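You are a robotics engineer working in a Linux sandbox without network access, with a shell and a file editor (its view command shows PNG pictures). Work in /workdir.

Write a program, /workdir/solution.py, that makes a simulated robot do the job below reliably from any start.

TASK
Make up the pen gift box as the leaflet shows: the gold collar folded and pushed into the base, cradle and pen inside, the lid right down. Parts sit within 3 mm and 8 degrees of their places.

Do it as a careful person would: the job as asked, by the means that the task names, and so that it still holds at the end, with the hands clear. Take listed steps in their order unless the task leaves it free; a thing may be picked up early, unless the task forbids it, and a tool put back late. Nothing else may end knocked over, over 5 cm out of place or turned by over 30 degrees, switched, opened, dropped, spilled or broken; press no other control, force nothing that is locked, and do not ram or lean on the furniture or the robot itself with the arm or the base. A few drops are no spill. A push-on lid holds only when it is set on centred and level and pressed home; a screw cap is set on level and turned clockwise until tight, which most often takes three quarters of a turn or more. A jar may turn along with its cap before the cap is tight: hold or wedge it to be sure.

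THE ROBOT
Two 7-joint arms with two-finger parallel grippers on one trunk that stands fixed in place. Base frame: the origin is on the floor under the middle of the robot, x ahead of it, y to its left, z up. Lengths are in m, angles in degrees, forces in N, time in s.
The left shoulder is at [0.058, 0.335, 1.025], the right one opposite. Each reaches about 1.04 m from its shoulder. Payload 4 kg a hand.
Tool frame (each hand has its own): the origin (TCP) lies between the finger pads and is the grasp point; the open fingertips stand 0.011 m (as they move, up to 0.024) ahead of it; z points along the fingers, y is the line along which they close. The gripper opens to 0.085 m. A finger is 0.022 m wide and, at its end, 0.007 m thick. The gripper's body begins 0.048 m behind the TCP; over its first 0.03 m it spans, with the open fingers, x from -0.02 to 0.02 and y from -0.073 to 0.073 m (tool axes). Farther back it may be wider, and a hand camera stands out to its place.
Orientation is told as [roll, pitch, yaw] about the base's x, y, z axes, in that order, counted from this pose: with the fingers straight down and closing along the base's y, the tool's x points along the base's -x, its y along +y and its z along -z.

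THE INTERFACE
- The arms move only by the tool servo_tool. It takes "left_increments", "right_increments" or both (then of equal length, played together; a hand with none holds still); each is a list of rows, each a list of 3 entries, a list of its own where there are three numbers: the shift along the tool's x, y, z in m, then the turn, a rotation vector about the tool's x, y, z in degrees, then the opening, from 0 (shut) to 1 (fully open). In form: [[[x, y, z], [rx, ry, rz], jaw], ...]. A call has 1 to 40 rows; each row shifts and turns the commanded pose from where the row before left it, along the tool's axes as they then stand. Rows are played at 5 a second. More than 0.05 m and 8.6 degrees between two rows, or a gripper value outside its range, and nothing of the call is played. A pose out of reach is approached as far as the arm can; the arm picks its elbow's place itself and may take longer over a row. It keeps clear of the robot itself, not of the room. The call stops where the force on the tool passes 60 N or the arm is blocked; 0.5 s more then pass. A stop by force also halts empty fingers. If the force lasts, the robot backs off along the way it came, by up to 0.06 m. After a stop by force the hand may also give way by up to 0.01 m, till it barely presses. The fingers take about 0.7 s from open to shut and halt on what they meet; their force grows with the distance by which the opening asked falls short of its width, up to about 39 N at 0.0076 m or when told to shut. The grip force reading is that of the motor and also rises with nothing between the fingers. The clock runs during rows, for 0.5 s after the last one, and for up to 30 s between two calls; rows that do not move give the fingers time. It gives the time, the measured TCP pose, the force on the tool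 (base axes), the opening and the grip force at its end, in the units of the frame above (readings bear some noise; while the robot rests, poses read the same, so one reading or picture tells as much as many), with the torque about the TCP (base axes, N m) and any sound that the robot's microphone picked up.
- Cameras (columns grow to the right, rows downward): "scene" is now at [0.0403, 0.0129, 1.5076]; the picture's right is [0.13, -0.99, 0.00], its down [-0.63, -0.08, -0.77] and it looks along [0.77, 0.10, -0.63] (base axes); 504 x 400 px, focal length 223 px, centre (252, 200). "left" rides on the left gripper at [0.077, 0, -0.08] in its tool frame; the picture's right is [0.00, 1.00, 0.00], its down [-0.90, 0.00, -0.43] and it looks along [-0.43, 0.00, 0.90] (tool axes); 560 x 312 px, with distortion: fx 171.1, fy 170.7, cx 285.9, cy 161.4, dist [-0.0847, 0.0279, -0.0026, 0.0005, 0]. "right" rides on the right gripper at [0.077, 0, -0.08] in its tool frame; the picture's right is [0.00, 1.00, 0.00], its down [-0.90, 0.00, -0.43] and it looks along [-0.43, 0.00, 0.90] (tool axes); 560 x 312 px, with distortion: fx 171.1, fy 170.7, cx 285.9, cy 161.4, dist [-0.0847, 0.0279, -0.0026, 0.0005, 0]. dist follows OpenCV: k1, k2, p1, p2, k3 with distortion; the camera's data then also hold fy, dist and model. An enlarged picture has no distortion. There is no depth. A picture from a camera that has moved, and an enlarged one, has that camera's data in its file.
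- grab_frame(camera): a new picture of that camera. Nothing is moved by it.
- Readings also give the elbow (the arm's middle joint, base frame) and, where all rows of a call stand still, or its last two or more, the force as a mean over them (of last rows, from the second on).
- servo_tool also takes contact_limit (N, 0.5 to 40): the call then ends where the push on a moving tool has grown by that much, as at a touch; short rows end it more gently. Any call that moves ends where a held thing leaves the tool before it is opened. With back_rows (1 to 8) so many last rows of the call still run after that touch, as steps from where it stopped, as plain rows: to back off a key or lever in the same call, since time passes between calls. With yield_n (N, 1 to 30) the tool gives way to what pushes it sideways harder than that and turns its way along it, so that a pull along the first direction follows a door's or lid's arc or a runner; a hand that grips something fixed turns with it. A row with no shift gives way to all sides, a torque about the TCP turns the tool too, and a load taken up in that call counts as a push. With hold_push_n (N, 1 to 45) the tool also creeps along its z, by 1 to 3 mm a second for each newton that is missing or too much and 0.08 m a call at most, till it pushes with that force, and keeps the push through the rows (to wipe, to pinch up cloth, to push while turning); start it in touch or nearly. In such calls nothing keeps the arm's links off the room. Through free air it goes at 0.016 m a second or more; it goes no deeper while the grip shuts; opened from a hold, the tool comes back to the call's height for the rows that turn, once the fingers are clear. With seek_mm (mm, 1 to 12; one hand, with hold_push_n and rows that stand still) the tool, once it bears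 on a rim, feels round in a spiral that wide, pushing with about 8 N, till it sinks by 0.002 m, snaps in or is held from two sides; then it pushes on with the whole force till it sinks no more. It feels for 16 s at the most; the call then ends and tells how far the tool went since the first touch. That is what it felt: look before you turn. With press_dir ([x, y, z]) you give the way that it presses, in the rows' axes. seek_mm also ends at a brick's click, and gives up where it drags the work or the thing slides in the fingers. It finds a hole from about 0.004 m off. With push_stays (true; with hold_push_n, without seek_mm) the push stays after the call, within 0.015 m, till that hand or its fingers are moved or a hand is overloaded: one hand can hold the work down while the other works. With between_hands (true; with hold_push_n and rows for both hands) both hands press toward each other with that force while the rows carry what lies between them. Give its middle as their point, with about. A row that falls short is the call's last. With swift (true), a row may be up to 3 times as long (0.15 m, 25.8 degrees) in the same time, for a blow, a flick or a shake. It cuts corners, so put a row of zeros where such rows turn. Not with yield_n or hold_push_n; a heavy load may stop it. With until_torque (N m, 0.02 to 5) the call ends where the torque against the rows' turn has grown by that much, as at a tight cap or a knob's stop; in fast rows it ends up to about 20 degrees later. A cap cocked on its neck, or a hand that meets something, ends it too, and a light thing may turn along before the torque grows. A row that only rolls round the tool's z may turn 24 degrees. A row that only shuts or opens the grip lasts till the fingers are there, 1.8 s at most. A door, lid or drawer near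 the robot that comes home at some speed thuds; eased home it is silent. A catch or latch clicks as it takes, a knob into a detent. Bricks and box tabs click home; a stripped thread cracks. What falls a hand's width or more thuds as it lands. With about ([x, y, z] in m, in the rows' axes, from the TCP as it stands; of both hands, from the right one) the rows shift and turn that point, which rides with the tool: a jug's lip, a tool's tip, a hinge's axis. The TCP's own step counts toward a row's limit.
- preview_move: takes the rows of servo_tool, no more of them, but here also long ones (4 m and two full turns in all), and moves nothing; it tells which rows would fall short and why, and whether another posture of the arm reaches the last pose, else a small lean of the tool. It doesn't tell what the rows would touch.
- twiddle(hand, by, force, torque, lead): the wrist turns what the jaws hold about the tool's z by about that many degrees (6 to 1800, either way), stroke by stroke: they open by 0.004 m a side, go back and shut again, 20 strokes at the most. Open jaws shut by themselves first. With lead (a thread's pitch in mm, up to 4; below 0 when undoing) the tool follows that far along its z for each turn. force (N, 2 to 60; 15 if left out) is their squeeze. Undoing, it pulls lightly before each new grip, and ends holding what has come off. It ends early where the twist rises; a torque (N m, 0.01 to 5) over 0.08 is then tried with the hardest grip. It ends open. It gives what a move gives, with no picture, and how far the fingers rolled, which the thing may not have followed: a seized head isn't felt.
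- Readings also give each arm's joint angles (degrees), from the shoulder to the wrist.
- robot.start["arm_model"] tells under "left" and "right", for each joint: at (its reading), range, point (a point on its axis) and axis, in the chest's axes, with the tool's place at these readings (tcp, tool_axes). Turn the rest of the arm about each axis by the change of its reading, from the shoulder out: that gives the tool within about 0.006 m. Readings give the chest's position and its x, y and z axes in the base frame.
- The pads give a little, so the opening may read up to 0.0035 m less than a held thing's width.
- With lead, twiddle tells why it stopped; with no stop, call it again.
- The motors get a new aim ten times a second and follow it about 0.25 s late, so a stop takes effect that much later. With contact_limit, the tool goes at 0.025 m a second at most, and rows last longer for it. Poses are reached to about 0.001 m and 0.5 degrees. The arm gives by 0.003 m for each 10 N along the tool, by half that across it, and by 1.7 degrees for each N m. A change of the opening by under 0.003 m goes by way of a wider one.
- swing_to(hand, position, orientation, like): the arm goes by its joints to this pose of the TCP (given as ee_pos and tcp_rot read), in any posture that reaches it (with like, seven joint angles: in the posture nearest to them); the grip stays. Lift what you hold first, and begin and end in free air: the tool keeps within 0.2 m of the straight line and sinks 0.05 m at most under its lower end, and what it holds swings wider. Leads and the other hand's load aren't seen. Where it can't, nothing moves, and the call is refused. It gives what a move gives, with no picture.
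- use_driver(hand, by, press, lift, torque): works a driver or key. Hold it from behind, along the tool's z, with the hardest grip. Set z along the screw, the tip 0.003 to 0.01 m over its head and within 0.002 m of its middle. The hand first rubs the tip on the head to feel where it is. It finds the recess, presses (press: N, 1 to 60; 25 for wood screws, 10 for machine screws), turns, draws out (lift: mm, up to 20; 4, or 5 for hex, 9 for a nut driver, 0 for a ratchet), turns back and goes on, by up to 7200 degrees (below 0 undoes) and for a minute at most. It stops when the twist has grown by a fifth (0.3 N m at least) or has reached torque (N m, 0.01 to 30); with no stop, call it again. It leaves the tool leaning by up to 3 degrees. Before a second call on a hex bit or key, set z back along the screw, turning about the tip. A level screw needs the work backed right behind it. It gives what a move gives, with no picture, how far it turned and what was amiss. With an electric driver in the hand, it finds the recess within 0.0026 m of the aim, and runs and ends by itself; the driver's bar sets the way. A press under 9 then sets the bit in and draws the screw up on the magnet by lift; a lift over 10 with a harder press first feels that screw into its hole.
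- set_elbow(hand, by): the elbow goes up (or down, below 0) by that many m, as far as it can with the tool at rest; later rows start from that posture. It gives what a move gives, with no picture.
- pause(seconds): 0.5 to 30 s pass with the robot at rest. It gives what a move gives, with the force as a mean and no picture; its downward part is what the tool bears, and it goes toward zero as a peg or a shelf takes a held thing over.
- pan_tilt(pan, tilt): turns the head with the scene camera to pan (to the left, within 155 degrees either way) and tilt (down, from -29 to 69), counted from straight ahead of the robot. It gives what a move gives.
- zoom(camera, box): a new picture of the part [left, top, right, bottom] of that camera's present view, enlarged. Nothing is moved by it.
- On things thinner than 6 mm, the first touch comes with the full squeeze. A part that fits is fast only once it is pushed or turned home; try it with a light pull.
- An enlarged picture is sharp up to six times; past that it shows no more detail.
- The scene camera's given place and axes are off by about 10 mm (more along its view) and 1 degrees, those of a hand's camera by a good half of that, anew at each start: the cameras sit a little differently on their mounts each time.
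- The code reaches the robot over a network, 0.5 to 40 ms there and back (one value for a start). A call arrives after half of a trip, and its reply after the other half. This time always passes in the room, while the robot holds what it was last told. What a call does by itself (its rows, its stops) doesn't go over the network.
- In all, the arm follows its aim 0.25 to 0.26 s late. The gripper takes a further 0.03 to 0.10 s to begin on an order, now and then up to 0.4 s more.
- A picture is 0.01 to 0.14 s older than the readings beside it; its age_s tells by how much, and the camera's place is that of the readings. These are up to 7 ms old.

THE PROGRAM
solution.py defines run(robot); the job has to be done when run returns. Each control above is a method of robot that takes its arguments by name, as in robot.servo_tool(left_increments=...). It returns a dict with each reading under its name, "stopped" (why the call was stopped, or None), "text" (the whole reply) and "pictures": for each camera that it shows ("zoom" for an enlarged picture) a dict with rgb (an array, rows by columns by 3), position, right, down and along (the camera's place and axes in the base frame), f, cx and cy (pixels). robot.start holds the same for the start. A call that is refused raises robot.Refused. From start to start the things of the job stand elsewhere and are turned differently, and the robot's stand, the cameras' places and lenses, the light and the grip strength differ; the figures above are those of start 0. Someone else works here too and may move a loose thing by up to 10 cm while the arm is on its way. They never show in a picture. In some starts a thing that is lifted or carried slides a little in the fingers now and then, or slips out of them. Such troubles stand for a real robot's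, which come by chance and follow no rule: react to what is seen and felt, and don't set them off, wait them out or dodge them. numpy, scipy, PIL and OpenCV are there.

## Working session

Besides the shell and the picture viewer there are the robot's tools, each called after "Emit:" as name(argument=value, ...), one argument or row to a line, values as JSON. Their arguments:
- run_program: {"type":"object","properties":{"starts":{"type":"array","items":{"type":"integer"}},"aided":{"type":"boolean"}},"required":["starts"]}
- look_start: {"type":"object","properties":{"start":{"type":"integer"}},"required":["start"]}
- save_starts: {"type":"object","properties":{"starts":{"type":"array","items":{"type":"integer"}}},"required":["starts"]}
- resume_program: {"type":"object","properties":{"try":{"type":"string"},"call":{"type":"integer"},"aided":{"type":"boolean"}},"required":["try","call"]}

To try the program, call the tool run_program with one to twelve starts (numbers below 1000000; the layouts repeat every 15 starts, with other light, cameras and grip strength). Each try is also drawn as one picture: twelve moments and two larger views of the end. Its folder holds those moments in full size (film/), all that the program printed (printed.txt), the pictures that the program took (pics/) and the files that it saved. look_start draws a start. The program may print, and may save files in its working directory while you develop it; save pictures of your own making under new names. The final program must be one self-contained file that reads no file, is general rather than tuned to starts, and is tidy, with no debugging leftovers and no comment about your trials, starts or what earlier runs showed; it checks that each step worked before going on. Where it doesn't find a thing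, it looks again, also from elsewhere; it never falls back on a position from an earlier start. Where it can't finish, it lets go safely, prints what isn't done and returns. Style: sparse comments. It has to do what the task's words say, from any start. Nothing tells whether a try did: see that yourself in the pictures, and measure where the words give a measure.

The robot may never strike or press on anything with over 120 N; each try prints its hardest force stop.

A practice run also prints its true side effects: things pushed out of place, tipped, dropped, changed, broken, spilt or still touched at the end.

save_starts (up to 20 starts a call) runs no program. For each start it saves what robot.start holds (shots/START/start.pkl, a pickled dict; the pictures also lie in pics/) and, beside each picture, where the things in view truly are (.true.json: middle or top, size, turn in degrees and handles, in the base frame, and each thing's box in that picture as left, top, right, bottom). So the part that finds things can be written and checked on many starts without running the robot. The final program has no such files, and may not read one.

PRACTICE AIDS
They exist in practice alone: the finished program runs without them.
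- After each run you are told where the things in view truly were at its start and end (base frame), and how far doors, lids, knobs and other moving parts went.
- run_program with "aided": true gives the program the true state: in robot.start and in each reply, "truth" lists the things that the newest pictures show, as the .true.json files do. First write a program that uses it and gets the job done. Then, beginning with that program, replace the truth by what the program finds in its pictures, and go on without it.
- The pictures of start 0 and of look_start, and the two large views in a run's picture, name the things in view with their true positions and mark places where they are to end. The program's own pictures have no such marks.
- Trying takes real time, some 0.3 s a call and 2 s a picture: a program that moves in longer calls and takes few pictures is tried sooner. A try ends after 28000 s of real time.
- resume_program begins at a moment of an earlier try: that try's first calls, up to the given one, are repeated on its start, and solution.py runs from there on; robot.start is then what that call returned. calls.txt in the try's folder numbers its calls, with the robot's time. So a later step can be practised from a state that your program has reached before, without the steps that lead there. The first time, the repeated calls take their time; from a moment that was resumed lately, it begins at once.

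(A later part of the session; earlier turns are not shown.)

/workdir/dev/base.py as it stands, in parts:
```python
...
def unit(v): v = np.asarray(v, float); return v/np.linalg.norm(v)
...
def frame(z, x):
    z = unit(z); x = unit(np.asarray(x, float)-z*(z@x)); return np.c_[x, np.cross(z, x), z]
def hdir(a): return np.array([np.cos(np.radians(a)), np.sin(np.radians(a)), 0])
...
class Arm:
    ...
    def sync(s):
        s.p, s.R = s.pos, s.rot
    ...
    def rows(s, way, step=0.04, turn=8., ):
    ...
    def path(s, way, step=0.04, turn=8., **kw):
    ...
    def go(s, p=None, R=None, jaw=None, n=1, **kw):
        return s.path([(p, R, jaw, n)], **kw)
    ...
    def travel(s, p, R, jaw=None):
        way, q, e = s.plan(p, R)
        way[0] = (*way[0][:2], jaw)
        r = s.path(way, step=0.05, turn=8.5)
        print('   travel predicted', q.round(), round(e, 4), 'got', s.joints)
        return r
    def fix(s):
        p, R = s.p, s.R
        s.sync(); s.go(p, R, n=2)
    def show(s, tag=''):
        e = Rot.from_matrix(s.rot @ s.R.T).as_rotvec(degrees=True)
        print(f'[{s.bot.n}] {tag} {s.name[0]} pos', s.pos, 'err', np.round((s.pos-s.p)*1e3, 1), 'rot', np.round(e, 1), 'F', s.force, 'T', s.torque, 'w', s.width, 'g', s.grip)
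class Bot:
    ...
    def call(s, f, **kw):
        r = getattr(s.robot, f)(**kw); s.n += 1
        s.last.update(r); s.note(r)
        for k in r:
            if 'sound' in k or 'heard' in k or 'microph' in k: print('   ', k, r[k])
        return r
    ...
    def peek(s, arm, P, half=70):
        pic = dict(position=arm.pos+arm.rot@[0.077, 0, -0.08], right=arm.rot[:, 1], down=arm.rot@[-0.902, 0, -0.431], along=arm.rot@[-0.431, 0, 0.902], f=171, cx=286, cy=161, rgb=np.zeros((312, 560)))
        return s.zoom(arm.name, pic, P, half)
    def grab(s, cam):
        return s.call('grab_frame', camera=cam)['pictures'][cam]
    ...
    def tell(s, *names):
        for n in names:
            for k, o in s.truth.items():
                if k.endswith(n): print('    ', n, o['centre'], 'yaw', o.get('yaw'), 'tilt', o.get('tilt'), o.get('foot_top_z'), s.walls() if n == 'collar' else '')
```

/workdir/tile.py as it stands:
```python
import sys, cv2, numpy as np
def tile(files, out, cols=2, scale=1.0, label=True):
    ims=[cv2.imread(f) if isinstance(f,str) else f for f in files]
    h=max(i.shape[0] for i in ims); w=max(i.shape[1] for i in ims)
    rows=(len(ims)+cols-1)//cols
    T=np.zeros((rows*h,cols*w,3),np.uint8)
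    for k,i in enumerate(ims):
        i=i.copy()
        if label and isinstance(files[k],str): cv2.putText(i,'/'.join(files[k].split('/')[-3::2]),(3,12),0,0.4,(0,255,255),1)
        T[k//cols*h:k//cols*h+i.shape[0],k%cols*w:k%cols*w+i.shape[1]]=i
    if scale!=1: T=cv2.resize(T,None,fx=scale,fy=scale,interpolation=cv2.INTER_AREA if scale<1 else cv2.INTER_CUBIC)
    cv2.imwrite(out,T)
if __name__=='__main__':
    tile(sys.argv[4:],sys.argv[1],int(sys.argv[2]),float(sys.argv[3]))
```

```bash
cd /workdir; head -38 runs/006_start0/printed.txt | cut -c1-190; python3 tile.py /tmp/a.png 3 1 $(ls runs/006_start0/pics/*.png | tail -n +4)
```

```text
   travel predicted [  0.  57. -32.  86. -22.  23.  83.] 0.0001 got [0.4, 57.2, -32.3, 85.8, -21.3, 23.5, 81.8]
  stopped: stopped in row 1 (right hand): the force on the tool changed by as much as was asked; the commanded pose now lies on the row's line, as far along as the tool got []
[4] hold r pos [0.6139 0.0331 0.7781] err [1.1 0.9 7.4] rot [ 0.3 -0.2  0.2] F [-3.5 -1.4 11.5] T [ 0.08  0.07 -0.02] w 0.0002 g 29.2
   travel predicted [ -3.  46. -38. 133. 143.  50. 127.] 0.0 got [-6.0, 48.3, -42.9, 132.8, 140.3, 52.3, 131.3]
[7] low l pos [0.5496 0.1595 0.7638] err [-0.6  0.3 -0.5] rot [-0.  -0.1  0.2] F [ 0.5 -0.6  0.2] T [-0.01  0.01  0.01] w 0.0 g 29.7
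[8] under l pos [0.5702 0.1556 0.7636] err [ 0.4  0.6 -0.7] rot [-0.  -0.1  0.2] F [ 0.   0.9 -0.8] T [ 0.03  0.   -0.01] w 0.0 g 28.8
     collar [0.634, 0.102, 0.754] yaw -105.0 tilt 1 [0.751, 0.757] {'front': 0.9, 'left': -0.0, 'back': -0.0, 'right': -0.0}
[11] 10 l pos [0.5721 0.1549 0.7648] err [ 0.5  0.2 -0.4] rot [-0.  -0.1  0.2] F [0.1 0.1 0.5] T [ 0.02  0.02 -0.02] w 0.0 g 29.2
[11]  r pos [0.6161 0.0328 0.7781] err [3.3 0.6 7.4] rot [ 0.6 -0.5 -0.1] F [-0.4 -0.6 11. ] T [ 0.03 -0.03 -0.01] w 0.0002 g 28.6
     collar [0.636, 0.102, 0.755] yaw -107.0 tilt 2 [0.751, 0.758] {'front': 0.9, 'left': -0.0, 'back': -0.0, 'right': -0.0}
[13] 20 l pos [0.5714 0.155  0.7691] err [ 0.2  0.2 -0.2] rot [-0.  -0.1  0.1] F [0.1 1.5 0.4] T [-0.04 -0.03  0.  ] w 0.0 g 29.3
[13]  r pos [0.616  0.0329 0.7781] err [3.2 0.7 7.4] rot [ 0.6 -0.5 -0.1] F [0.8 0.  9.6] T [ 0.03 -0.03 -0.01] w 0.0002 g 28.7
     collar [0.636, 0.102, 0.757] yaw -107.0 tilt 4 [0.75, 0.764] {'front': 0.9, 'left': -0.0, 'back': -0.0, 'right': -0.0}
[15] 30 l pos [0.5707 0.155  0.7736] err [-0.8  0.3  0.2] rot [-0.  -0.1  0.1] F [-0.6  0.1  0.2] T [ 0.   -0.01  0.01] w 0.0 g 29.1
[15]  r pos [0.616  0.0329 0.7781] err [3.2 0.7 7.4] rot [ 0.6 -0.5 -0.1] F [-0.5 -0.5 10.6] T [ 0.07 -0.03 -0.01] w 0.0002 g 29.2
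     collar [0.636, 0.101, 0.76] yaw -107.0 tilt 7 [0.75, 0.771] {'front': 0.9, 'left': -0.0, 'back': -0.0, 'right': -0.0}
[17] 40 l pos [0.5721 0.1547 0.7776] err [-0.3  0.2  0.2] rot [-0.  -0.1  0.2] F [-0.5  1.  -0.1] T [0.02 0.01 0.  ] w 0.0 g 28.8
[17]  r pos [0.616  0.0328 0.7781] err [3.2 0.6 7.4] rot [ 0.6 -0.5 -0.1] F [ 0.6 -0.7 10.8] T [ 0.05 -0.03 -0.03] w 0.0002 g 29.0
     collar [0.636, 0.101, 0.763] yaw -107.0 tilt 10 [0.749, 0.778] {'front': 0.9, 'left': -0.0, 'back': -0.0, 'right': -0.0}
[19] 50 l pos [0.5738 0.1548 0.7819] err [-1.2  0.8 -0.1] rot [ 0.1 -0.2  0.1] F [0.6 0.1 0.2] T [-0.01  0.    0.01] w 0.0 g 28.9
[19]  r pos [0.6159 0.0328 0.778 ] err [3.1 0.6 7.3] rot [ 0.6 -0.5 -0.1] F [ 0.  -1.  10.4] T [ 0.09 -0.02 -0.03] w 0.0002 g 29.3
     collar [0.637, 0.1, 0.765] yaw -108.0 tilt 11 [0.748, 0.783] {'front': 1.5, 'left': -0.0, 'back': -0.0, 'right': -0.0}
[21] 60 l pos [0.5779 0.1538 0.7872] err [-1.2  0.7  0.2] rot [-0.1 -0.2  0.1] F [ 0.1  0.8 -0.1] T [0.01 0.01 0.01] w 0.0 g 29.6
[21]  r pos [0.6162 0.0323 0.7781] err [3.4 0.1 7.4] rot [ 0.6 -0.5 -0.1] F [-0.7 -1.5 11.1] T [ 0.02 -0.03 -0.02] w 0.0002 g 29.0
     collar [0.639, 0.098, 0.767] yaw -110.0 tilt 13 [0.747, 0.787] {'front': 2.7, 'left': -0.0, 'back': -0.0, 'right': 0.6}
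[23] 70 l pos [0.5833 0.1517 0.7917] err [-0.7 -0.3  0.3] rot [0.  0.1 0.1] F [-0.5 -0.3  0.4] T [0.02 0.   0.  ] w 0.0 g 28.8
[23]  r pos [0.6162 0.0324 0.7779] err [3.4 0.2 7.2] rot [ 0.6 -0.5 -0.1] F [ 0.7 -0.7  9.9] T [ 0.   -0.01  0.01] w 0.0002 g 28.9
     collar [0.642, 0.097, 0.77] yaw -113.0 tilt 16 [0.746, 0.794] {'front': 1.0, 'left': -0.0, 'back': -0.0, 'right': 5.2}
[25] 80 l pos [0.5879 0.1514 0.7952] err [-1.5  0.5  0.3] rot [-0.2 -0.1  0.1] F [0.2 0.8 0.3] T [ 0.02 -0.01  0.01] w 0.0 g 29.0
[25]  r pos [0.6157 0.0322 0.7771] err [2.9 0.  6.4] rot [ 0.5 -0.5 -0.2] F [ 0.2 -0.5  8.5] T [ 0.03  0.01 -0.02] w 0.0002 g 29.1
     collar [0.644, 0.094, 0.774] yaw -117.0 tilt 20 [0.744, 0.804] {'front': 0.7, 'left': -0.0, 'back': -0.0, 'right': 12.8}
[27] 90 l pos [0.5948 0.1494 0.7978] err [-0.5 -0.2  0.2] rot [-0.2 -0.1  0.2] F [-0.1  0.3 -0.1] T [-0.02  0.01  0.04] w 0.0 g 29.8
[27]  r pos [0.6157 0.0318 0.7765] err [ 2.9 -0.4  5.8] rot [ 0.5 -0.4 -0.2] F [ 0.1 -1.1  7.1] T [ 0.05 -0.04 -0.04] w 0.0002 g 28.7
     collar [0.648, 0.091, 0.776] yaw -121.0 tilt 23 [0.742, 0.809] {'front': 0.5, 'left': -0.0, 'back': -0.0, 'right': 17.7}
[29] 100 l pos [0.6012 0.1488 0.7996] err [-0.3  0.5  0.2] rot [ 0.1 -0.2  0.1] F [-0.4  0.8 -0.6] T [ 0.01  0.   -0.03] w 0.0 g 29.9
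[29]  r pos [0.6154 0.0319 0.7758] err [ 2.6 -0.3  5.1] rot [ 0.4 -0.4 -0.2] F [ 0.4 -1.1  7.7] T [ 0.03 -0.01  0.03] w 0.0002 g 28.8
     collar [0.649, 0.088, 0.779] yaw -124.0 tilt 26 [0.74, 0.817] {'front': 0.5, 'left': -0.0, 'back': 2.1, 'right': 24.9}
[31] 110 l pos [0.6078 0.1482 0.8002] err [-0.2  1.3 -0. ] rot [-0.1  0.   0.1] F [ 0.7  0.6 -0.2] T [-0.01  0.    0.02] w 0.0 g 29.3
```

View /tmp/a.png

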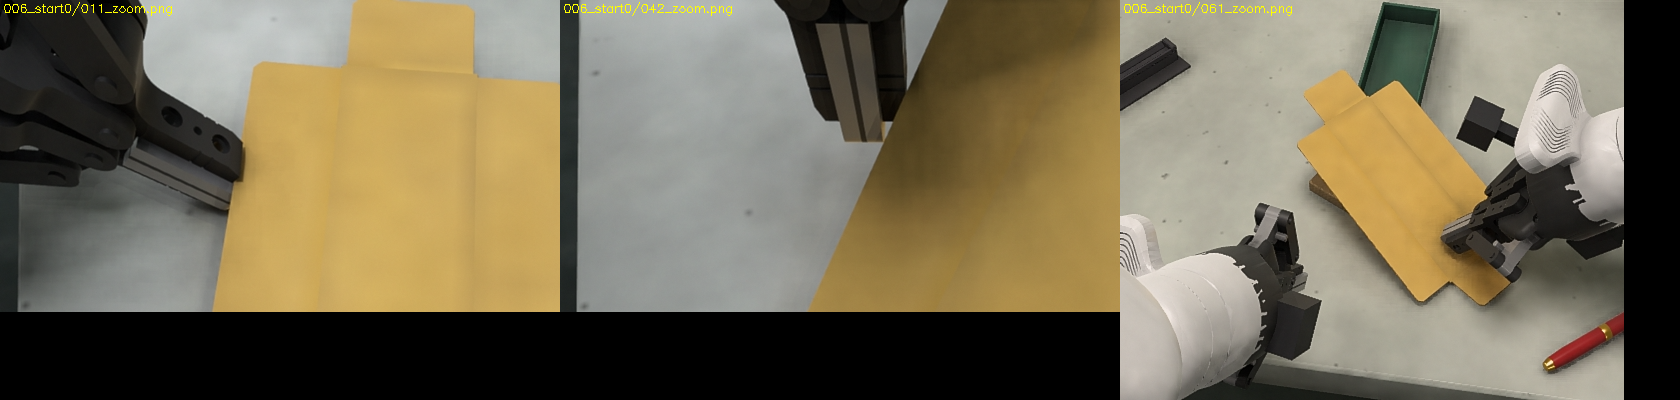

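```bash
cd /workdir; cat > dev/e5.py <<'EOF'
def tilted(x, t):
    x = unit(x); return frame(-Z*np.cos(np.radians(t))+x*np.sin(np.radians(t)), x)
def run(robot):
    b = Bot(robot); L, R = b.L, b.Rt
    T = b.truth
    o = T['gold card collar']; c = np.array(o['centre']); u = hdir(o['yaw']); u *= np.sign(u[1])
    p = c+u*0.103; p[2] = 0.7635
    L.travel(p+[0, 0, 0.05], tilted(-u, 0), 0.8)
    L.go(p, step=0.02); L.go(jaw=0.041/0.085, n=6); L.go(n=2); L.show('grip'); b.tell('collar')
    dz = L.pos[2]-0.7528
    L.go(p+[0, 0, 0.05], step=0.01); L.show(); b.tell('collar')
    u = np.array([0, 1., 0]); X = np.array([1., 0, 0])
    c = np.array([0.6, 0.05, 0.885])
    L.travel(c+u*0.103+Z*dz, tilted(-u, 0)); L.fix(); L.show(); b.tell('collar'); print(T['wooden block'] if 'wooden block' in T else '')
    cc = np.array(T['gold card collar']['centre']); print(cc)
    def pose(side, phi, uu):
        d = side*X*np.cos(np.radians(phi))+Z*np.sin(np.radians(phi))
        return c+side*X*0.025+d*0.019+u*uu, frame(u, d*side)
    p, G = pose(-1, 0, -0.13)
    R.travel(p+Z*0.05-u*0.03, G, 0.45); R.go(p); R.show()
    for side, top in [(-1, 100), (1, 120)]:
        R.go(*pose(side, 0, -0.13), 0.4); R.fix()
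        R.go(*pose(side, 0, -0.08), step=0.015); R.show('in'); b.tell('collar')
        R.go(jaw=0, n=6); R.show('pinch'); b.tell('collar')
        if side < 0: b.grab('left'); b.grab('right')
        for phi in range(10, top+1, 10):
            r = R.go(*pose(side, phi, -0.08), n=2); R.show(phi); L.show(); b.tell('collar')
            if r['stopped'] or np.linalg.norm(R.force) > 25: break
        b.call('zoom', camera='scene', box=[210, 190, 330, 290])
        for phi in range(top-10, top-35, -10):
            r = R.go(*pose(side, phi, -0.08), n=2); R.show(phi); b.tell('collar')
        R.go(jaw=0.25, n=3); b.tell('collar')
        R.go(R.p-u*0.06); b.tell('collar')
        b.call('pause', seconds=10); b.tell('collar')
    b.grab('left'); b.grab('right')
    b.call('zoom', camera='scene', box=[210, 190, 330, 290])
EOF
cat dev/base.py dev/e5.py > solution.py
```

```text
(no output)
```

Emit:
run_program(
  starts=[0],
  aided=true,
)

```text
start 0: the program ran to its end; ended at 86 s after 58 calls; force stops 0; side effects: pb collar left is still touched; picture: runs/007_start0/film.png
truly, at the start (base frame, m): pen box base middle [0.802, 0.118, 0.752], turned 177.0 degrees; gold card collar middle [0.627, 0.102, 0.753], turned -102.0 degrees; velvet pen cradle middle [0.744, 0.383, 0.751], turned 143.0 degrees; lacquer pen middle [0.565, -0.086, 0.746], turned 129.0 degrees; pen box lid middle [0.849, -0.25, 0.75], turned 36.0 degrees; gold card collar front wall middle [0.586, 0.111, 0.753], turned to -0.0 degrees (shut 90.0, open 0.0); gold card collar left wall middle [0.648, 0.198, 0.753], turned to -0.0 degrees (shut 90.0, open 0.0); gold card collar back wall middle [0.668, 0.093, 0.753], turned to -0.0 degrees (shut 90.0, open 0.0);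 gold card collar right wall middle [0.605, 0.006, 0.753], turned to -0.0 degrees (shut 90.0, open 0.0); pen rest middle [0.65, -0.2, 0.745], turned -90.0 degrees
truly, at the end (base frame, m): pen box base middle [0.802, 0.118, 0.752], turned 177.0 degrees; gold card collar middle [0.6, 0.048, 0.88], turned -90.0 degrees; velvet pen cradle middle [0.744, 0.383, 0.751], turned 143.0 degrees; lacquer pen middle [0.565, -0.086, 0.746], turned 129.0 degrees; pen box lid middle [0.849, -0.25, 0.75], turned 36.0 degrees; gold card collar left wall middle [0.6, 0.147, 0.886], turned to -4.0 degrees (shut 90.0, open 0.0); gold card collar right wall middle [0.6, -0.05, 0.87], turned to -11.1 degrees (shut 90.0, open 0.0); gold card collar back wall middle [0.633, 0.047, 0.895], turned to 61.6 degrees (shut 90.0, open 0.0); gold card collar front wall middle [0.564, 0.047, 0.893], turned to 50.8 degrees (shut 90.0, open 0.0); wooden block middle [0.627, 0.102, 0.746], turned -102.0 degrees; pen rest middle [0.65, -0.2, 0.745], turned -90.0 degrees
truly, parts that move: gold card collar front wall turns from 90 (shut) to 0 (open) degrees: -0 at the start, -0 to 99.8 on the way, 50.8 at the end; gold card collar left wall turns from 90 (shut) to 0 (open) degrees: -0 at the start, -5.8 to 1.4 on the way, -4 at the end; gold card collar back wall turns from 90 (shut) to 0 (open) degrees: -0 at the start, -0 to 119.7 on the way, 61.6 at the end; gold card collar right wall turns from 90 (shut) to 0 (open) degrees: -0 at the start, -29.2 to -0 on the way, -11.1 at the end
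02 -0.05 -0.04] w 0.0472 g 23.9
     collar [0.6, 0.047, 0.886] yaw -90.0 tilt 0 [0.885, 0.887] {'front': 50.8, 'left': -0.3, 'back': 89.6, 'right': -1.5}
[46] 100 r pos [ 0.6213 -0.03    0.9044] err [-0.4  0.   0.7] rot [-0.   0.1  0. ] F [ 2.2  1.  -0.8] T [-0.21  0.04 -0.21] w 0.0017 g 31.8
[46]  l pos [0.6003 0.1523 0.8971] err [ 0.3 -0.7  1.6] rot [ 0.   0.  -0.4] F [-1.6 -1.5  1.2] T [ 0.   -0.06 -0.06] w 0.0472 g 24.6
     collar [0.6, 0.047, 0.886] yaw -90.0 tilt 0 [0.885, 0.887] {'front': 50.8, 'left': -0.4, 'back': 99.8, 'right': -1.6}
[47] 110 r pos [ 0.6188 -0.0299  0.9039] err [0.3 0.1 1. ] rot [-0.2  0.4  0.1] F [ 1.2  0.  -0.6] T [-0.14  0.04 -0.19] w 0.0017 g 31.7
[47]  l pos [0.6004 0.1524 0.8971] err [ 0.4 -0.6  1.6] rot [-0.  -0.1 -0.2] F [-0.4 -1.2  1. ] T [-0.07 -0.11  0.  ] w 0.0472 g 24.2
     collar [0.6, 0.048, 0.886] yaw -90.0 tilt 0 [0.885, 0.887] {'front': 50.8, 'left': -0.2, 'back': 109.5, 'right': -13.6}
[48] 120 r pos [ 0.6165 -0.0291  0.9028] err [1.  0.9 1.3] rot [-0.2  0.   0. ] F [ 0.8 -0.5 -0.5] T [-0.23  0.09 -0.17] w 0.0017 g 31.5
[48]  l pos [0.6007 0.1528 0.897 ] err [ 0.7 -0.2  1.5] rot [ 0.1 -0.1 -0.1] F [-0.3  0.9  1. ] T [-0.04 -0.07  0.07] w 0.0472 g 24.2
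     collar [0.601, 0.048, 0.886] yaw -90.0 tilt 0 [0.885, 0.887] {'front': 50.8, 'left': -0.0, 'back': 119.7, 'right': -29.2}
[50] 110 r pos [ 0.6191 -0.0295  0.904 ] err [0.6 0.5 1.1] rot [-0.2 -0.1  0.1] F [-0.3  0.3 -0.7] T [-0.16  0.09 -0.04] w 0.0017 g 31.8
     collar [0.601, 0.048, 0.886] yaw -90.0 tilt 0 [0.885, 0.887] {'front': 50.8, 'left': -0.1, 'back': 110.0, 'right': -14.4}
[51] 100 r pos [ 0.6221 -0.0294  0.9051] err [0.4 0.6 1.4] rot [-0.3  0.2 -0.1] F [ 0.3  0.8 -0.9] T [-0.23  0.01 -0.03] w 0.0017 g 32.0
     collar [0.6, 0.048, 0.887] yaw -90.0 tilt 0 [0.886, 0.887] {'front': 50.8, 'left': -0.0, 'back': 99.8, 'right': -11.2}
[52] 90 r pos [ 0.6254 -0.0292  0.9045] err [0.4 0.8 0.5] rot [-0.1 -0.1  0.1] F [-1.  -0.1  0.3] T [-0.08  0.   -0.02] w 0.0017 g 32.1
     collar [0.6, 0.048, 0.886] yaw -90.0 tilt 0 [0.885, 0.887] {'front': 50.8, 'left': -0.1, 'back': 90.2, 'right': -11.2}
     collar [0.6, 0.048, 0.887] yaw -90.0 tilt 0 [0.885, 0.888] {'front': 50.8, 'left': 0.4, 'back': 69.8, 'right': -11.2}
     collar [0.6, 0.048, 0.88] yaw -90.0 tilt 4 [0.874, 0.887] {'front': 50.8, 'left': -4.0, 'back': 61.7, 'right': -11.2}
     collar [0.6, 0.048, 0.88] yaw -90.0 tilt 4 [0.874, 0.887] {'front': 50.8, 'left': -4.0, 'back': 61.6, 'right': -11.1}
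```

```bash
cd /workdir; head -52 runs/007_start0/printed.txt | cut -c1-190 | grep -v ']  l pos'; python3 tile.py /tmp/a.png 3 1 $(ls runs/007_start0/pics/*.png | tail -n +4)
```

```text
   travel predicted [  0.  55. -25.  68.  23.  62.  75.] 0.0 got [0.6, 54.8, -24.8, 68.0, 23.0, 61.7, 75.1]
[4] grip l pos [0.6503 0.2037 0.7633] err [ 1.9  1.  -0.2] rot [0.  0.1 0.1] F [ 0.1 -0.8 -0.3] T [0.   0.01 0.01] w 0.0476 g 24.6
     collar [0.627, 0.102, 0.753] yaw -103.0 tilt 0 [0.752, 0.754] {'front': -0.0, 'left': -0.0, 'back': -0.0, 'right': -0.0}
     collar [0.626, 0.101, 0.798] yaw -103.0 tilt 4 [0.792, 0.804] {'front': -0.0, 'left': -3.6, 'back': -0.0, 'right': -0.0}
   travel predicted [  6.  45. -24.  72.  18.  67.  60.] 0.0003 got [5.9, 44.6, -23.6, 72.3, 17.9, 66.6, 59.3]
     collar [0.598, 0.048, 0.88] yaw -91.0 tilt 4 [0.874, 0.887] {'front': -0.0, 'left': -3.8, 'back': -0.0, 'right': -0.0}

[0.598 0.048 0.88 ]
   travel predicted [-26.  67. -26.  92. -66.  75.  60.] 0.0 got [-27.1, 67.0, -28.2, 92.1, -64.5, 73.7, 59.0]
[9]  r pos [ 0.5554 -0.0802  0.8852] err [-0.6 -0.2  0.2] rot [-0.1 -0.   0.2] F [-0.1  0.9  0. ] T [ 0.    0.01 -0.02] w 0.0385 g 0.0
[12] in r pos [ 0.5572 -0.03    0.8843] err [ 1.2  0.  -0.7] rot [-0.1  0.1 -0.3] F [-0.5  0.3 -0.4] T [0.   0.03 0.  ] w 0.0347 g 0.0
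     collar [0.598, 0.048, 0.88] yaw -91.0 tilt 4 [0.874, 0.887] {'front': -0.0, 'left': -3.8, 'back': -0.0, 'right': -0.0}
[13] pinch r pos [ 0.5571 -0.0301  0.8845] err [ 1.1 -0.1 -0.5] rot [ 0.1  0.1 -0.3] F [-0.1  0.3  0.1] T [0.13 0.03 0.02] w 0.0015 g 31.3
     collar [0.598, 0.048, 0.885] yaw -91.0 tilt 0 [0.884, 0.886] {'front': 0.3, 'left': -0.3, 'back': -0.0, 'right': -0.0}
[16] 10 r pos [ 0.5572 -0.0302  0.888 ] err [ 0.9 -0.2 -0.3] rot [ 0.1 -0.3 -0.3] F [0.5 0.2 0.6] T [ 0.01 -0.02 -0.01] w 0.0015 g 32.0
     collar [0.598, 0.048, 0.886] yaw -91.0 tilt 0 [0.885, 0.887] {'front': 9.7, 'left': 0.0, 'back': -0.0, 'right': -0.0}
[17] 20 r pos [ 0.5576 -0.0301  0.8912] err [ 0.5 -0.1 -0.3] rot [-0.  -0.3 -0.4] F [0.3 0.  0.3] T [-0.01 -0.09  0.  ] w 0.0015 g 31.7
     collar [0.598, 0.048, 0.886] yaw -91.0 tilt 0 [0.885, 0.887] {'front': 19.6, 'left': 0.3, 'back': -0.0, 'right': -0.0}
[18] 30 r pos [ 0.5595 -0.03    0.8948] err [1.  0.  0.3] rot [-0.3 -0.4 -0.3] F [ 0.2  0.3 -0.8] T [-0.01 -0.07  0.  ] w 0.0015 g 31.7
     collar [0.598, 0.048, 0.887] yaw -91.0 tilt 1 [0.885, 0.889] {'front': 29.6, 'left': 0.7, 'back': -0.0, 'right': -0.0}
[19] 40 r pos [ 0.5605 -0.03    0.8972] err [ 0.1  0.  -0. ] rot [-0.  -0.2 -0.5] F [ 0.9 -0.5 -1.1] T [-0.13 -0.06 -0.07] w 0.0015 g 32.3
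     collar [0.598, 0.048, 0.887] yaw -91.0 tilt 1 [0.885, 0.889] {'front': 39.7, 'left': 0.8, 'back': -0.0, 'right': -0.0}
[20] 50 r pos [ 0.5631 -0.0301  0.8994] err [ 0.3 -0.1 -0.2] rot [-0.1 -0.1 -0.4] F [-0.6  0.1 -0.1] T [-0.1  -0.04  0.  ] w 0.0015 g 31.9
     collar [0.599, 0.048, 0.887] yaw -91.0 tilt 1 [0.885, 0.89] {'front': 49.8, 'left': 0.9, 'back': -0.0, 'right': -0.0}
[21] 60 r pos [ 0.5653 -0.0297  0.9013] err [-0.2  0.3 -0.2] rot [-0.1 -0.3 -0.5] F [-1.7 -0.1 -0.7] T [-0.18 -0.03 -0.11] w 0.0015 g 32.0
     collar [0.599, 0.048, 0.888] yaw -91.0 tilt 1 [0.886, 0.89] {'front': 59.6, 'left': 0.8, 'back': -0.0, 'right': -0.0}
[22] 70 r pos [ 0.5685 -0.03    0.9031] err [-0.   0.   0.2] rot [-0.3 -0.4 -0.4] F [-2.1  1.  -1.1] T [-0.11 -0.02  0.  ] w 0.0015 g 31.7
     collar [0.6, 0.048, 0.888] yaw -91.0 tilt 1 [0.886, 0.891] {'front': 69.5, 'left': 1.2, 'back': -0.0, 'right': -0.0}
[23] 80 r pos [ 0.572  -0.0303  0.9038] err [ 0.3 -0.3  0.1] rot [-0.2 -0.1 -0.2] F [-2.3  0.  -0.4] T [-0.14  0.03 -0.01] w 0.0015 g 32.1
     collar [0.6, 0.048, 0.888] yaw -90.0 tilt 1 [0.886, 0.891] {'front': 79.8, 'left': 1.2, 'back': -0.0, 'right': -0.7}
[24] 90 r pos [ 0.5744 -0.03    0.9036] err [-0.6  0.  -0.4] rot [-0.3 -0.2 -0.3] F [-3.   0.1 -0.3] T [-0.08  0.03  0.01] w 0.0015 g 31.8
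     collar [0.6, 0.048, 0.888] yaw -90.0 tilt 1 [0.885, 0.891] {'front': 89.7, 'left': 1.3, 'back': -0.0, 'right': -2.0}
[25] 100 r pos [ 0.5776 -0.0302  0.904 ] err [-0.7 -0.2  0.3] rot [-0.2 -0.1 -0.1] F [-3.4 -0.4 -1.5] T [-0.2  -0.05  0.  ] w 0.0015 g 32.0
     collar [0.601, 0.048, 0.888] yaw -90.0 tilt 1 [0.886, 0.891] {'front': 99.8, 'left': 1.2, 'back': -0.0, 'right': -14.4}
[27] 90 r pos [ 0.5745 -0.0304  0.9037] err [-0.5 -0.4 -0.3] rot [-0.3 -0.1 -0.2] F [-2.4  0.  -1.4] T [-0.12  0.03  0.02] w 0.0015 g 31.4
     collar [0.6, 0.048, 0.888] yaw -90.0 tilt 1 [0.885, 0.891] {'front': 89.8, 'left': 1.3, 'back': -0.0, 'right': -2.0}
[28] 80 r pos [ 0.5712 -0.0306  0.9035] err [-0.5 -0.6 -0.2] rot [-0.2 -0.1 -0.3] F [-1.6  0.  -0.6] T [-0.1   0.01 -0.01] w 0.0015 g 31.4
     collar [0.6, 0.048, 0.888] yaw -91.0 tilt 1 [0.886, 0.891] {'front': 79.7, 'left': 1.2, 'back': -0.0, 'right': -1.5}
[29] 70 r pos [ 0.5688 -0.0303  0.9032] err [ 0.3 -0.3  0.3] rot [-0.4 -0.1 -0.3] F [-2.  -1.4 -1.6] T [-0.06  0.03  0.02] w 0.0015 g 32.0
     collar [0.6, 0.048, 0.888] yaw -91.0 tilt 1 [0.885, 0.891] {'front': 69.9, 'left': 1.4, 'back': -0.0, 'right': -1.5}
```

View /tmp/a.png

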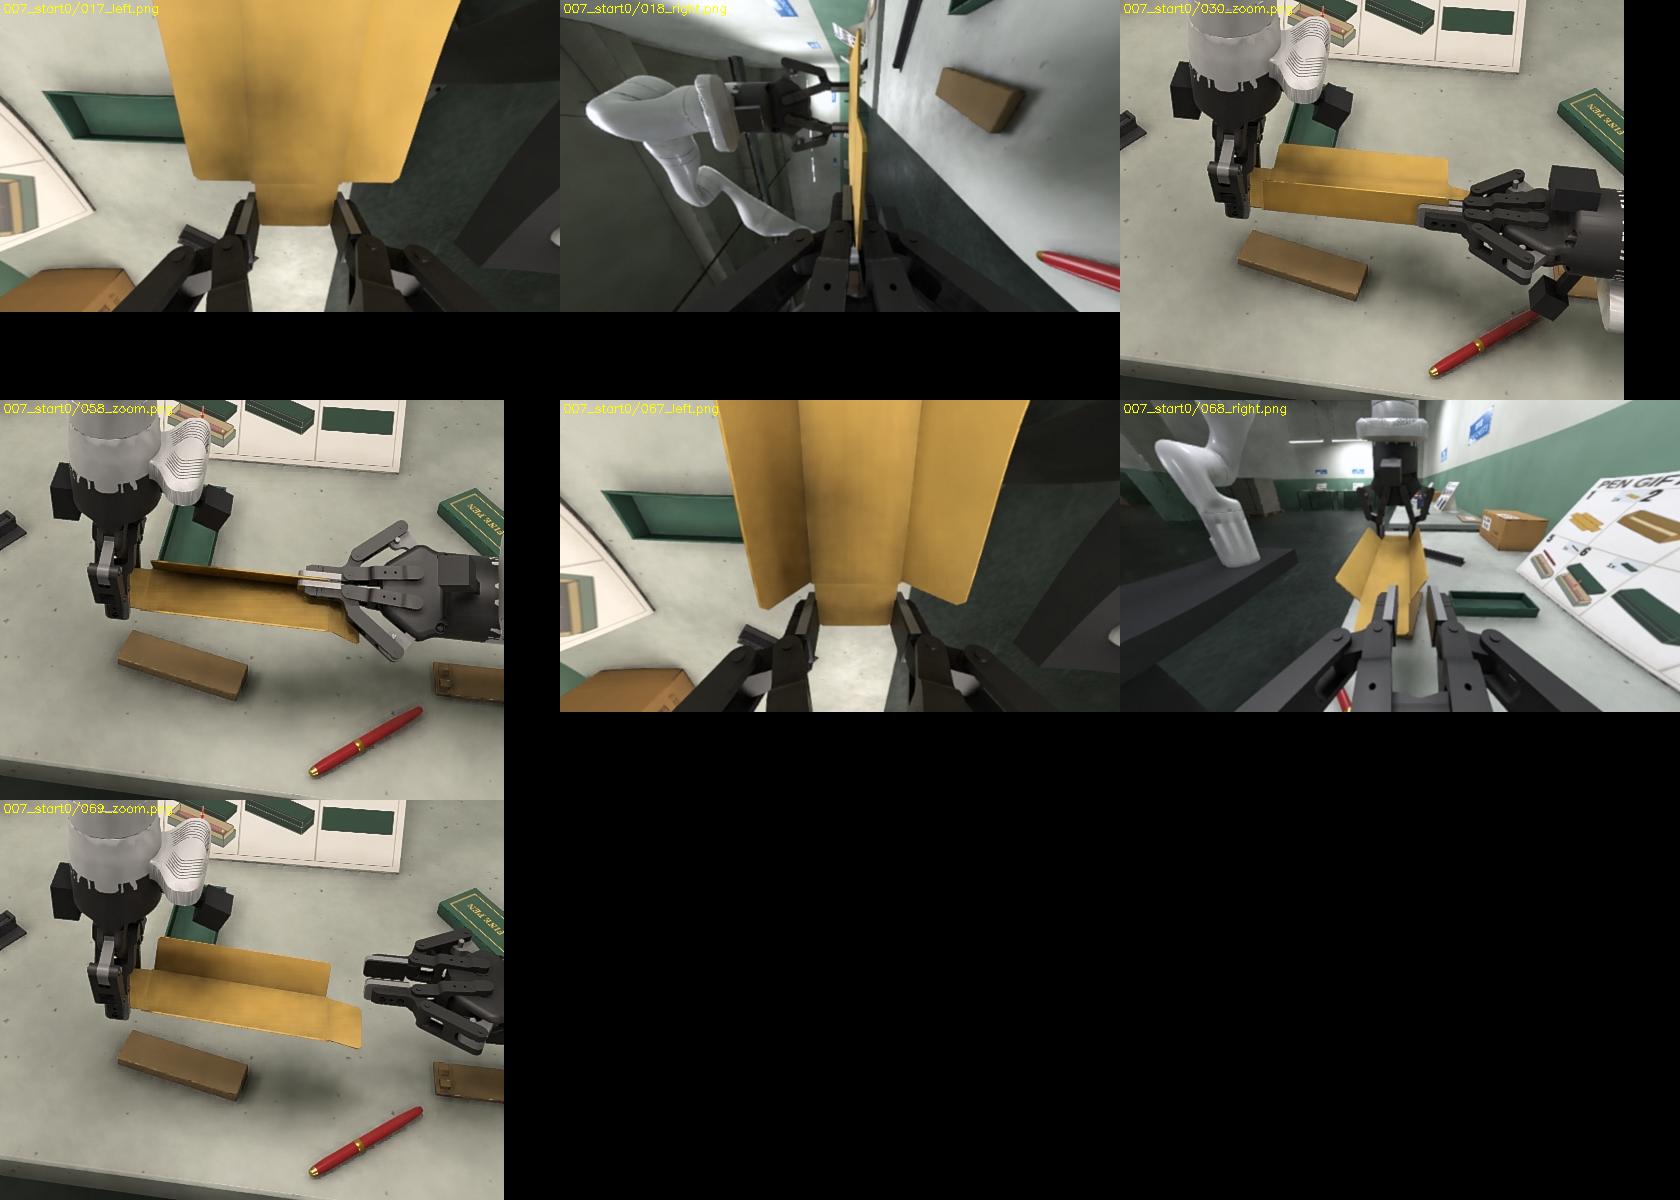

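```bash
cd /workdir; cat >> dev/base.py <<'EOF'
    def both(s, wl, wr, **kw):
        (a, ea), (c, ec) = s.L.rows(wl, 0.05, 8.5), s.Rt.rows(wr, 0.05, 8.5)
        assert len(a) == len(c), (len(a), len(c))
        r = s.call('servo_tool', left_increments=a, right_increments=c, **kw)
        short = [k+': '+str(r[k]) for k in r if 'out of reach' in k]
        if r['stopped'] or short:
            print('  stopped:', r['stopped'], short); s.L.sync(); s.Rt.sync()
        else:
            s.L.p, s.L.R, s.L.jaw = ea; s.Rt.p, s.Rt.R, s.Rt.jaw = ec
        return r
def tilted(x, t):
    x = unit(x); return frame(-Z*np.cos(np.radians(t))+x*np.sin(np.radians(t)), x)
X = np.array([1., 0, 0]); Y = np.array([0, 1., 0])
def cs(a): return np.cos(np.radians(a)), np.sin(np.radians(a))
EOF
cat > dev/e6.py <<'EOF'
def run(robot):
    b = Bot(robot); L, R = b.L, b.Rt
    T = b.truth
    o = T['pen box base']; c = np.array(o['centre']); u = hdir(o['yaw']); u *= -np.sign(u[1])
    G = tilted(u, 25); p = np.array([c[0], c[1], 0.767])
    R.go([0.5, -0.35, 1.0])
    L.travel([0.6, 0.2, 0.95], G)
    L.go(p+[0, 0, 0.06]); L.go(p, step=0.02); L.go(jaw=0.053/0.085); L.go(n=2); L.show('grip')
    L.go(p+[0, 0, 0.06], step=0.02)
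    W = np.array([0.555, -0.02, 0.767])
    L.travel(W+[0, 0, 0.06], tilted(-Y, 25)); L.go(W, step=0.02); L.go(jaw=1); L.go(W+[0, 0, 0.08]); b.tell('base')
    o = T['gold card collar']; c = np.array(o['centre']); u = hdir(o['yaw']); u *= np.sign(u[1])
    p = c+u*0.103; p[2] = 0.7635
    L.travel(p+[0, 0, 0.05], tilted(-u, 0), 0.8)
    L.go(p, step=0.02); L.go(jaw=0.041/0.085, n=6); L.go(n=2); L.show('grip'); b.tell('collar')
    dz = L.pos[2]-0.7528
    L.go(p+[0, 0, 0.05], step=0.01)
    u = Y
    c = np.array([0.6, 0.0, 0.885])
    L.travel(c+u*0.103+Z*dz, tilted(-u, 0)); L.fix(); L.show(); b.tell('collar')
    def pose(side, phi, uu):
        d = side*X*np.cos(np.radians(phi))+Z*np.sin(np.radians(phi))
        return c+side*X*0.025+d*0.021+u*uu, frame(u, d*side)
    p, G = pose(-1, 0, -0.13)
    R.travel(p+Z*0.05-u*0.03, G, 0.45); R.go(p); R.show()
    for side, top, hold in [(-1, 110, 0), (1, 110, 15)]:
        R.go(*pose(side, 0, -0.13), 0.35); R.fix()
        R.go(*pose(side, 0, -0.088), step=0.015)
        R.go(jaw=0, n=6); R.show('pinch')
        R.path([(*pose(side, phi, -0.088), None) for phi in range(5, top+1, 5)]); R.show(); b.tell('collar')
        if hold: b.call('pause', seconds=hold)
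        R.path([(*pose(side, phi, -0.088), None) for phi in range(top-5, 55, -5)])
        R.go(jaw=0.2, n=3)
        R.go(R.p-u*0.06); b.tell('collar')
    def tab(side, phi, r=0.034):
        k, s = cs(phi); d = side*u*k+Z*s
        return c+side*u*0.082+d*r, frame(-d, X), None
    R.go(*tab(-1, 0, 0.075)[:2], 0.45); R.fix()
    R.go(*tab(-1, 0)[:2], step=0.015); R.go(jaw=0, n=6); R.show('tab 2'); b.tell('collar')
    L.go(jaw=0.8, n=3); L.go(L.p+Z*0.04+u*0.04); b.tell('collar')
    L.travel(*tab(1, 0, 0.09)[:2], 0.45); L.fix(); b.tell('collar')
    L.go(*tab(1, 0)[:2], step=0.015); L.go(jaw=0, n=6); L.show('tab 1'); b.tell('collar')
    def sweep(a0, a1, b0, b1):
        n = int(max(abs(a1-a0), abs(b1-b0))/5)
        b.both([tab(1, a0+(a1-a0)*(i+1)/n) for i in range(n)], [tab(-1, b0+(b1-b0)*(i+1)/n) for i in range(n)])
        L.show(); R.show(); b.tell('collar'); print(L.joints, R.joints)
    sweep(0, 55, 0, 115); b.call('zoom', camera='scene', box=[190, 130, 340, 290])
    sweep(55, 115, 115, 55); sweep(115, 60, 55, 60)
    R.go(jaw=0.2, n=3); R.go(*tab(-1, 60, 0.09)[:2]); b.tell('collar'); b.grab('left')
    R.go(R.p-Y*0.1)
    o = T['pen box base']; cb = np.array(o['centre']); cb[2] = 0.764
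    b.peek(R, cb, 130)
    L.go(L.p+cb+Z*0.02-c, step=0.02); b.tell('collar', 'base'); L.show()
    L.go(L.p-Z*0.02, step=0.005); b.tell('collar', 'base'); L.show()
    L.go(jaw=0.2, n=4); b.tell('collar', 'base')
    L.go(L.p-L.R[:, 2]*0.05, step=0.015); b.tell('collar', 'base')
    L.travel(cb+[0, 0, 0.09], tilted(X, 0), 0.9); b.peek(L, cb, 130); b.tell('collar', 'base')
    L.go([cb[0], cb[1], 0.785], step=0.02); L.fix(); L.show()
    for z in np.arange(0.778, 0.745, -0.003):
        L.go([cb[0], cb[1], z], n=2); L.show(round(z, 3)); b.tell('collar')
        if L.force[2] > 40: break
    L.go(L.p+Z*0.01); L.go([cb[0], cb[1], 0.85], step=0.02); b.peek(L, cb, 130); b.peek(R, cb, 70); b.tell('collar', 'base')
EOF
cat dev/base.py dev/e6.py > solution.py
```

```text
(no output)
```

Emit:
run_program(
  starts=[1],
  aided=true,
)

```text
start 1: the program ran to its end; ended at 147 s after 80 calls; force stops 0; side effects: none; picture: runs/008_start1/film.png
truly, at the start (base frame, m): pen box base middle [0.817, 0.106, 0.752], turned 122.0 degrees; gold card collar middle [0.658, 0.16, 0.753], turned -80.0 degrees; velvet pen cradle middle [0.771, 0.315, 0.751], turned -175.0 degrees; lacquer pen middle [0.764, -0.237, 0.746], turned -12.0 degrees; pen box lid middle [0.715, -0.032, 0.75], turned 177.0 degrees; pen rest middle [0.65, -0.2, 0.745], turned -90.0 degrees; gold card collar left wall middle [0.641, 0.258, 0.753], turned to -0.0 degrees (shut 90.0, open 0.0); gold card collar front wall middle [0.617, 0.153, 0.753], turned to -0.0 degrees (shut 90.0, open 0.0); gold card collar back wall middle [0.699, 0.168, 0.753], turned to -0.0 degrees (shut 90.0, open 0.0); gold card collar right wall middle [0.675, 0.063, 0.753], turned to -0.0 degrees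 (shut 90.0, open 0.0)
truly, at the end (base frame, m): pen box base middle [0.554, -0.02, 0.752], turned 90.0 degrees; gold card collar middle [0.554, -0.02, 0.744], turned -90.0 degrees; velvet pen cradle middle [0.771, 0.315, 0.751], turned -175.0 degrees; lacquer pen middle [0.764, -0.237, 0.746], turned -12.0 degrees; pen box lid middle [0.715, -0.032, 0.75], turned 177.0 degrees; gold card collar back wall middle [0.579, -0.02, 0.76], turned to 88.1 degrees (shut 90.0, open 0.0); gold card collar front wall middle [0.528, -0.02, 0.76], turned to 88.0 degrees (shut 90.0, open 0.0); gold card collar right wall middle [0.553, -0.103, 0.76], turned to 88.3 degrees (shut 90.0, open 0.0); gold card collar left wall middle [0.554, 0.063, 0.76], turned to 88.4 degrees (shut 90.0, open 0.0); pen rest middle [0.65, -0.2, 0.745], turned -90.0 degrees; wooden block middle [0.658, 0.16, 0.746], turned -80.0 degrees
truly, parts that move: gold card collar left wall turns from 90 (shut) to 0 (open) degrees: -0 at the start, -5.5 to 116.4 on the way, 88.4 at the end; gold card collar front wall turns from 90 (shut) to 0 (open) degrees: -0 at the start, -0 to 109.5 on the way, 88 at the end; gold card collar back wall turns from 90 (shut) to 0 (open) degrees: -0 at the start, -0 to 109.9 on the way, 88.1 at the end; gold card collar right wall turns from 90 (shut) to 0 (open) degrees: -0 at the start, -8.1 to 114.4 on the way, 88.3 at the end
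0.761] yaw -90.0 tilt 0 [0.76, 0.762] {'left': 66.9, 'front': 62.3, 'back': 72.0, 'right': 74.9}
[69] 0.766 l pos [ 0.5566 -0.0234  0.7731] err [ 1.6 -1.4  7.1] rot [-0.  -0.2 -0.1] F [-0.9  1.9  9.2] T [0.14 0.02 0.  ] w 0.0785 g 3.6
     collar [0.554, -0.021, 0.759] yaw -90.0 tilt 0 [0.758, 0.76] {'left': 73.1, 'front': 70.1, 'back': 80.8, 'right': 83.8}
[70] 0.763 l pos [ 0.5555 -0.0222  0.7644] err [ 0.5 -0.2  1.4] rot [-0.  0. -0.] F [ 0.6 -0.9  2.2] T [0.   0.04 0.  ] w 0.0769 g 0.8
     collar [0.553, -0.02, 0.75] yaw -90.0 tilt 0 [0.749, 0.75] {'left': 87.4, 'front': 87.5, 'back': 86.2, 'right': 87.6}
[71] 0.76 l pos [ 0.5555 -0.0222  0.7609] err [ 0.5 -0.2  0.9] rot [-0.  0. -0.] F [ 1.  -0.1  1.8] T [-0.01  0.   -0.01] w 0.0769 g 0.0
     collar [0.553, -0.02, 0.746] yaw -90.0 tilt 0 [0.745, 0.747] {'left': 88.3, 'front': 87.7, 'back': 87.6, 'right': 87.8}
[72] 0.757 l pos [ 0.5555 -0.0223  0.7583] err [ 0.5 -0.3  1.3] rot [-0.   0.  -0.1] F [1.1 0.9 2.3] T [ 0.04 -0.01  0.02] w 0.0769 g 0.2
     collar [0.553, -0.02, 0.744] yaw -90.0 tilt 0 [0.743, 0.744] {'left': 88.4, 'front': 88.0, 'back': 88.1, 'right': 88.3}
[73] 0.754 l pos [ 0.5555 -0.0226  0.758 ] err [ 0.5 -0.6  4. ] rot [-0.  -0.1 -0. ] F [-0.5  1.7  6.9] T [0.09 0.01 0.03] w 0.0776 g 2.0
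     collar [0.553, -0.02, 0.744] yaw -90.0 tilt 0 [0.743, 0.744] {'left': 88.4, 'front': 88.0, 'back': 88.1, 'right': 88.3}
[74] 0.751 l pos [ 0.5555 -0.0227  0.7575] err [ 0.5 -0.7  6.5] rot [ 0.1 -0.1  0. ] F [-2.1  1.3 10.2] T [0.14 0.02 0.03] w 0.0785 g 3.8
     collar [0.553, -0.02, 0.744] yaw -90.0 tilt 0 [0.743, 0.744] {'left': 88.4, 'front': 88.0, 'back': 88.1, 'right': 88.3}
[75] 0.748 l pos [ 0.5557 -0.023   0.7572] err [ 0.7 -1.   9.2] rot [ 0.1  0.1 -0. ] F [-4.4  2.9 15.6] T [0.34 0.03 0.02] w 0.0787 g 6.7
     collar [0.554, -0.02, 0.744] yaw -90.0 tilt 0 [0.743, 0.744] {'left': 88.4, 'front': 88.0, 'back': 88.1, 'right': 88.3}
[76] 0.745 l pos [ 0.5557 -0.0231  0.757 ] err [ 0.7 -1.1 12. ] rot [ 0.2  0.1 -0. ] F [-4.9  3.5 17.4] T [0.45 0.07 0.02] w 0.0791 g 8.4
     collar [0.554, -0.02, 0.744] yaw -90.0 tilt 0 [0.743, 0.744] {'left': 88.4, 'front': 88.0, 'back': 88.1, 'right': 88.3}
  stopped: stopped in row 3 (left hand): the held thing left the tool; the commanded pose is now the measured one []
     collar [0.554, -0.02, 0.744] yaw -90.0 tilt 0 [0.743, 0.744] {'left': 88.4, 'front': 88.0, 'back': 88.1, 'right': 88.3}
     base [0.554, -0.02, 0.752] yaw 90.0 tilt 0 [0.74, 0.764]
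```

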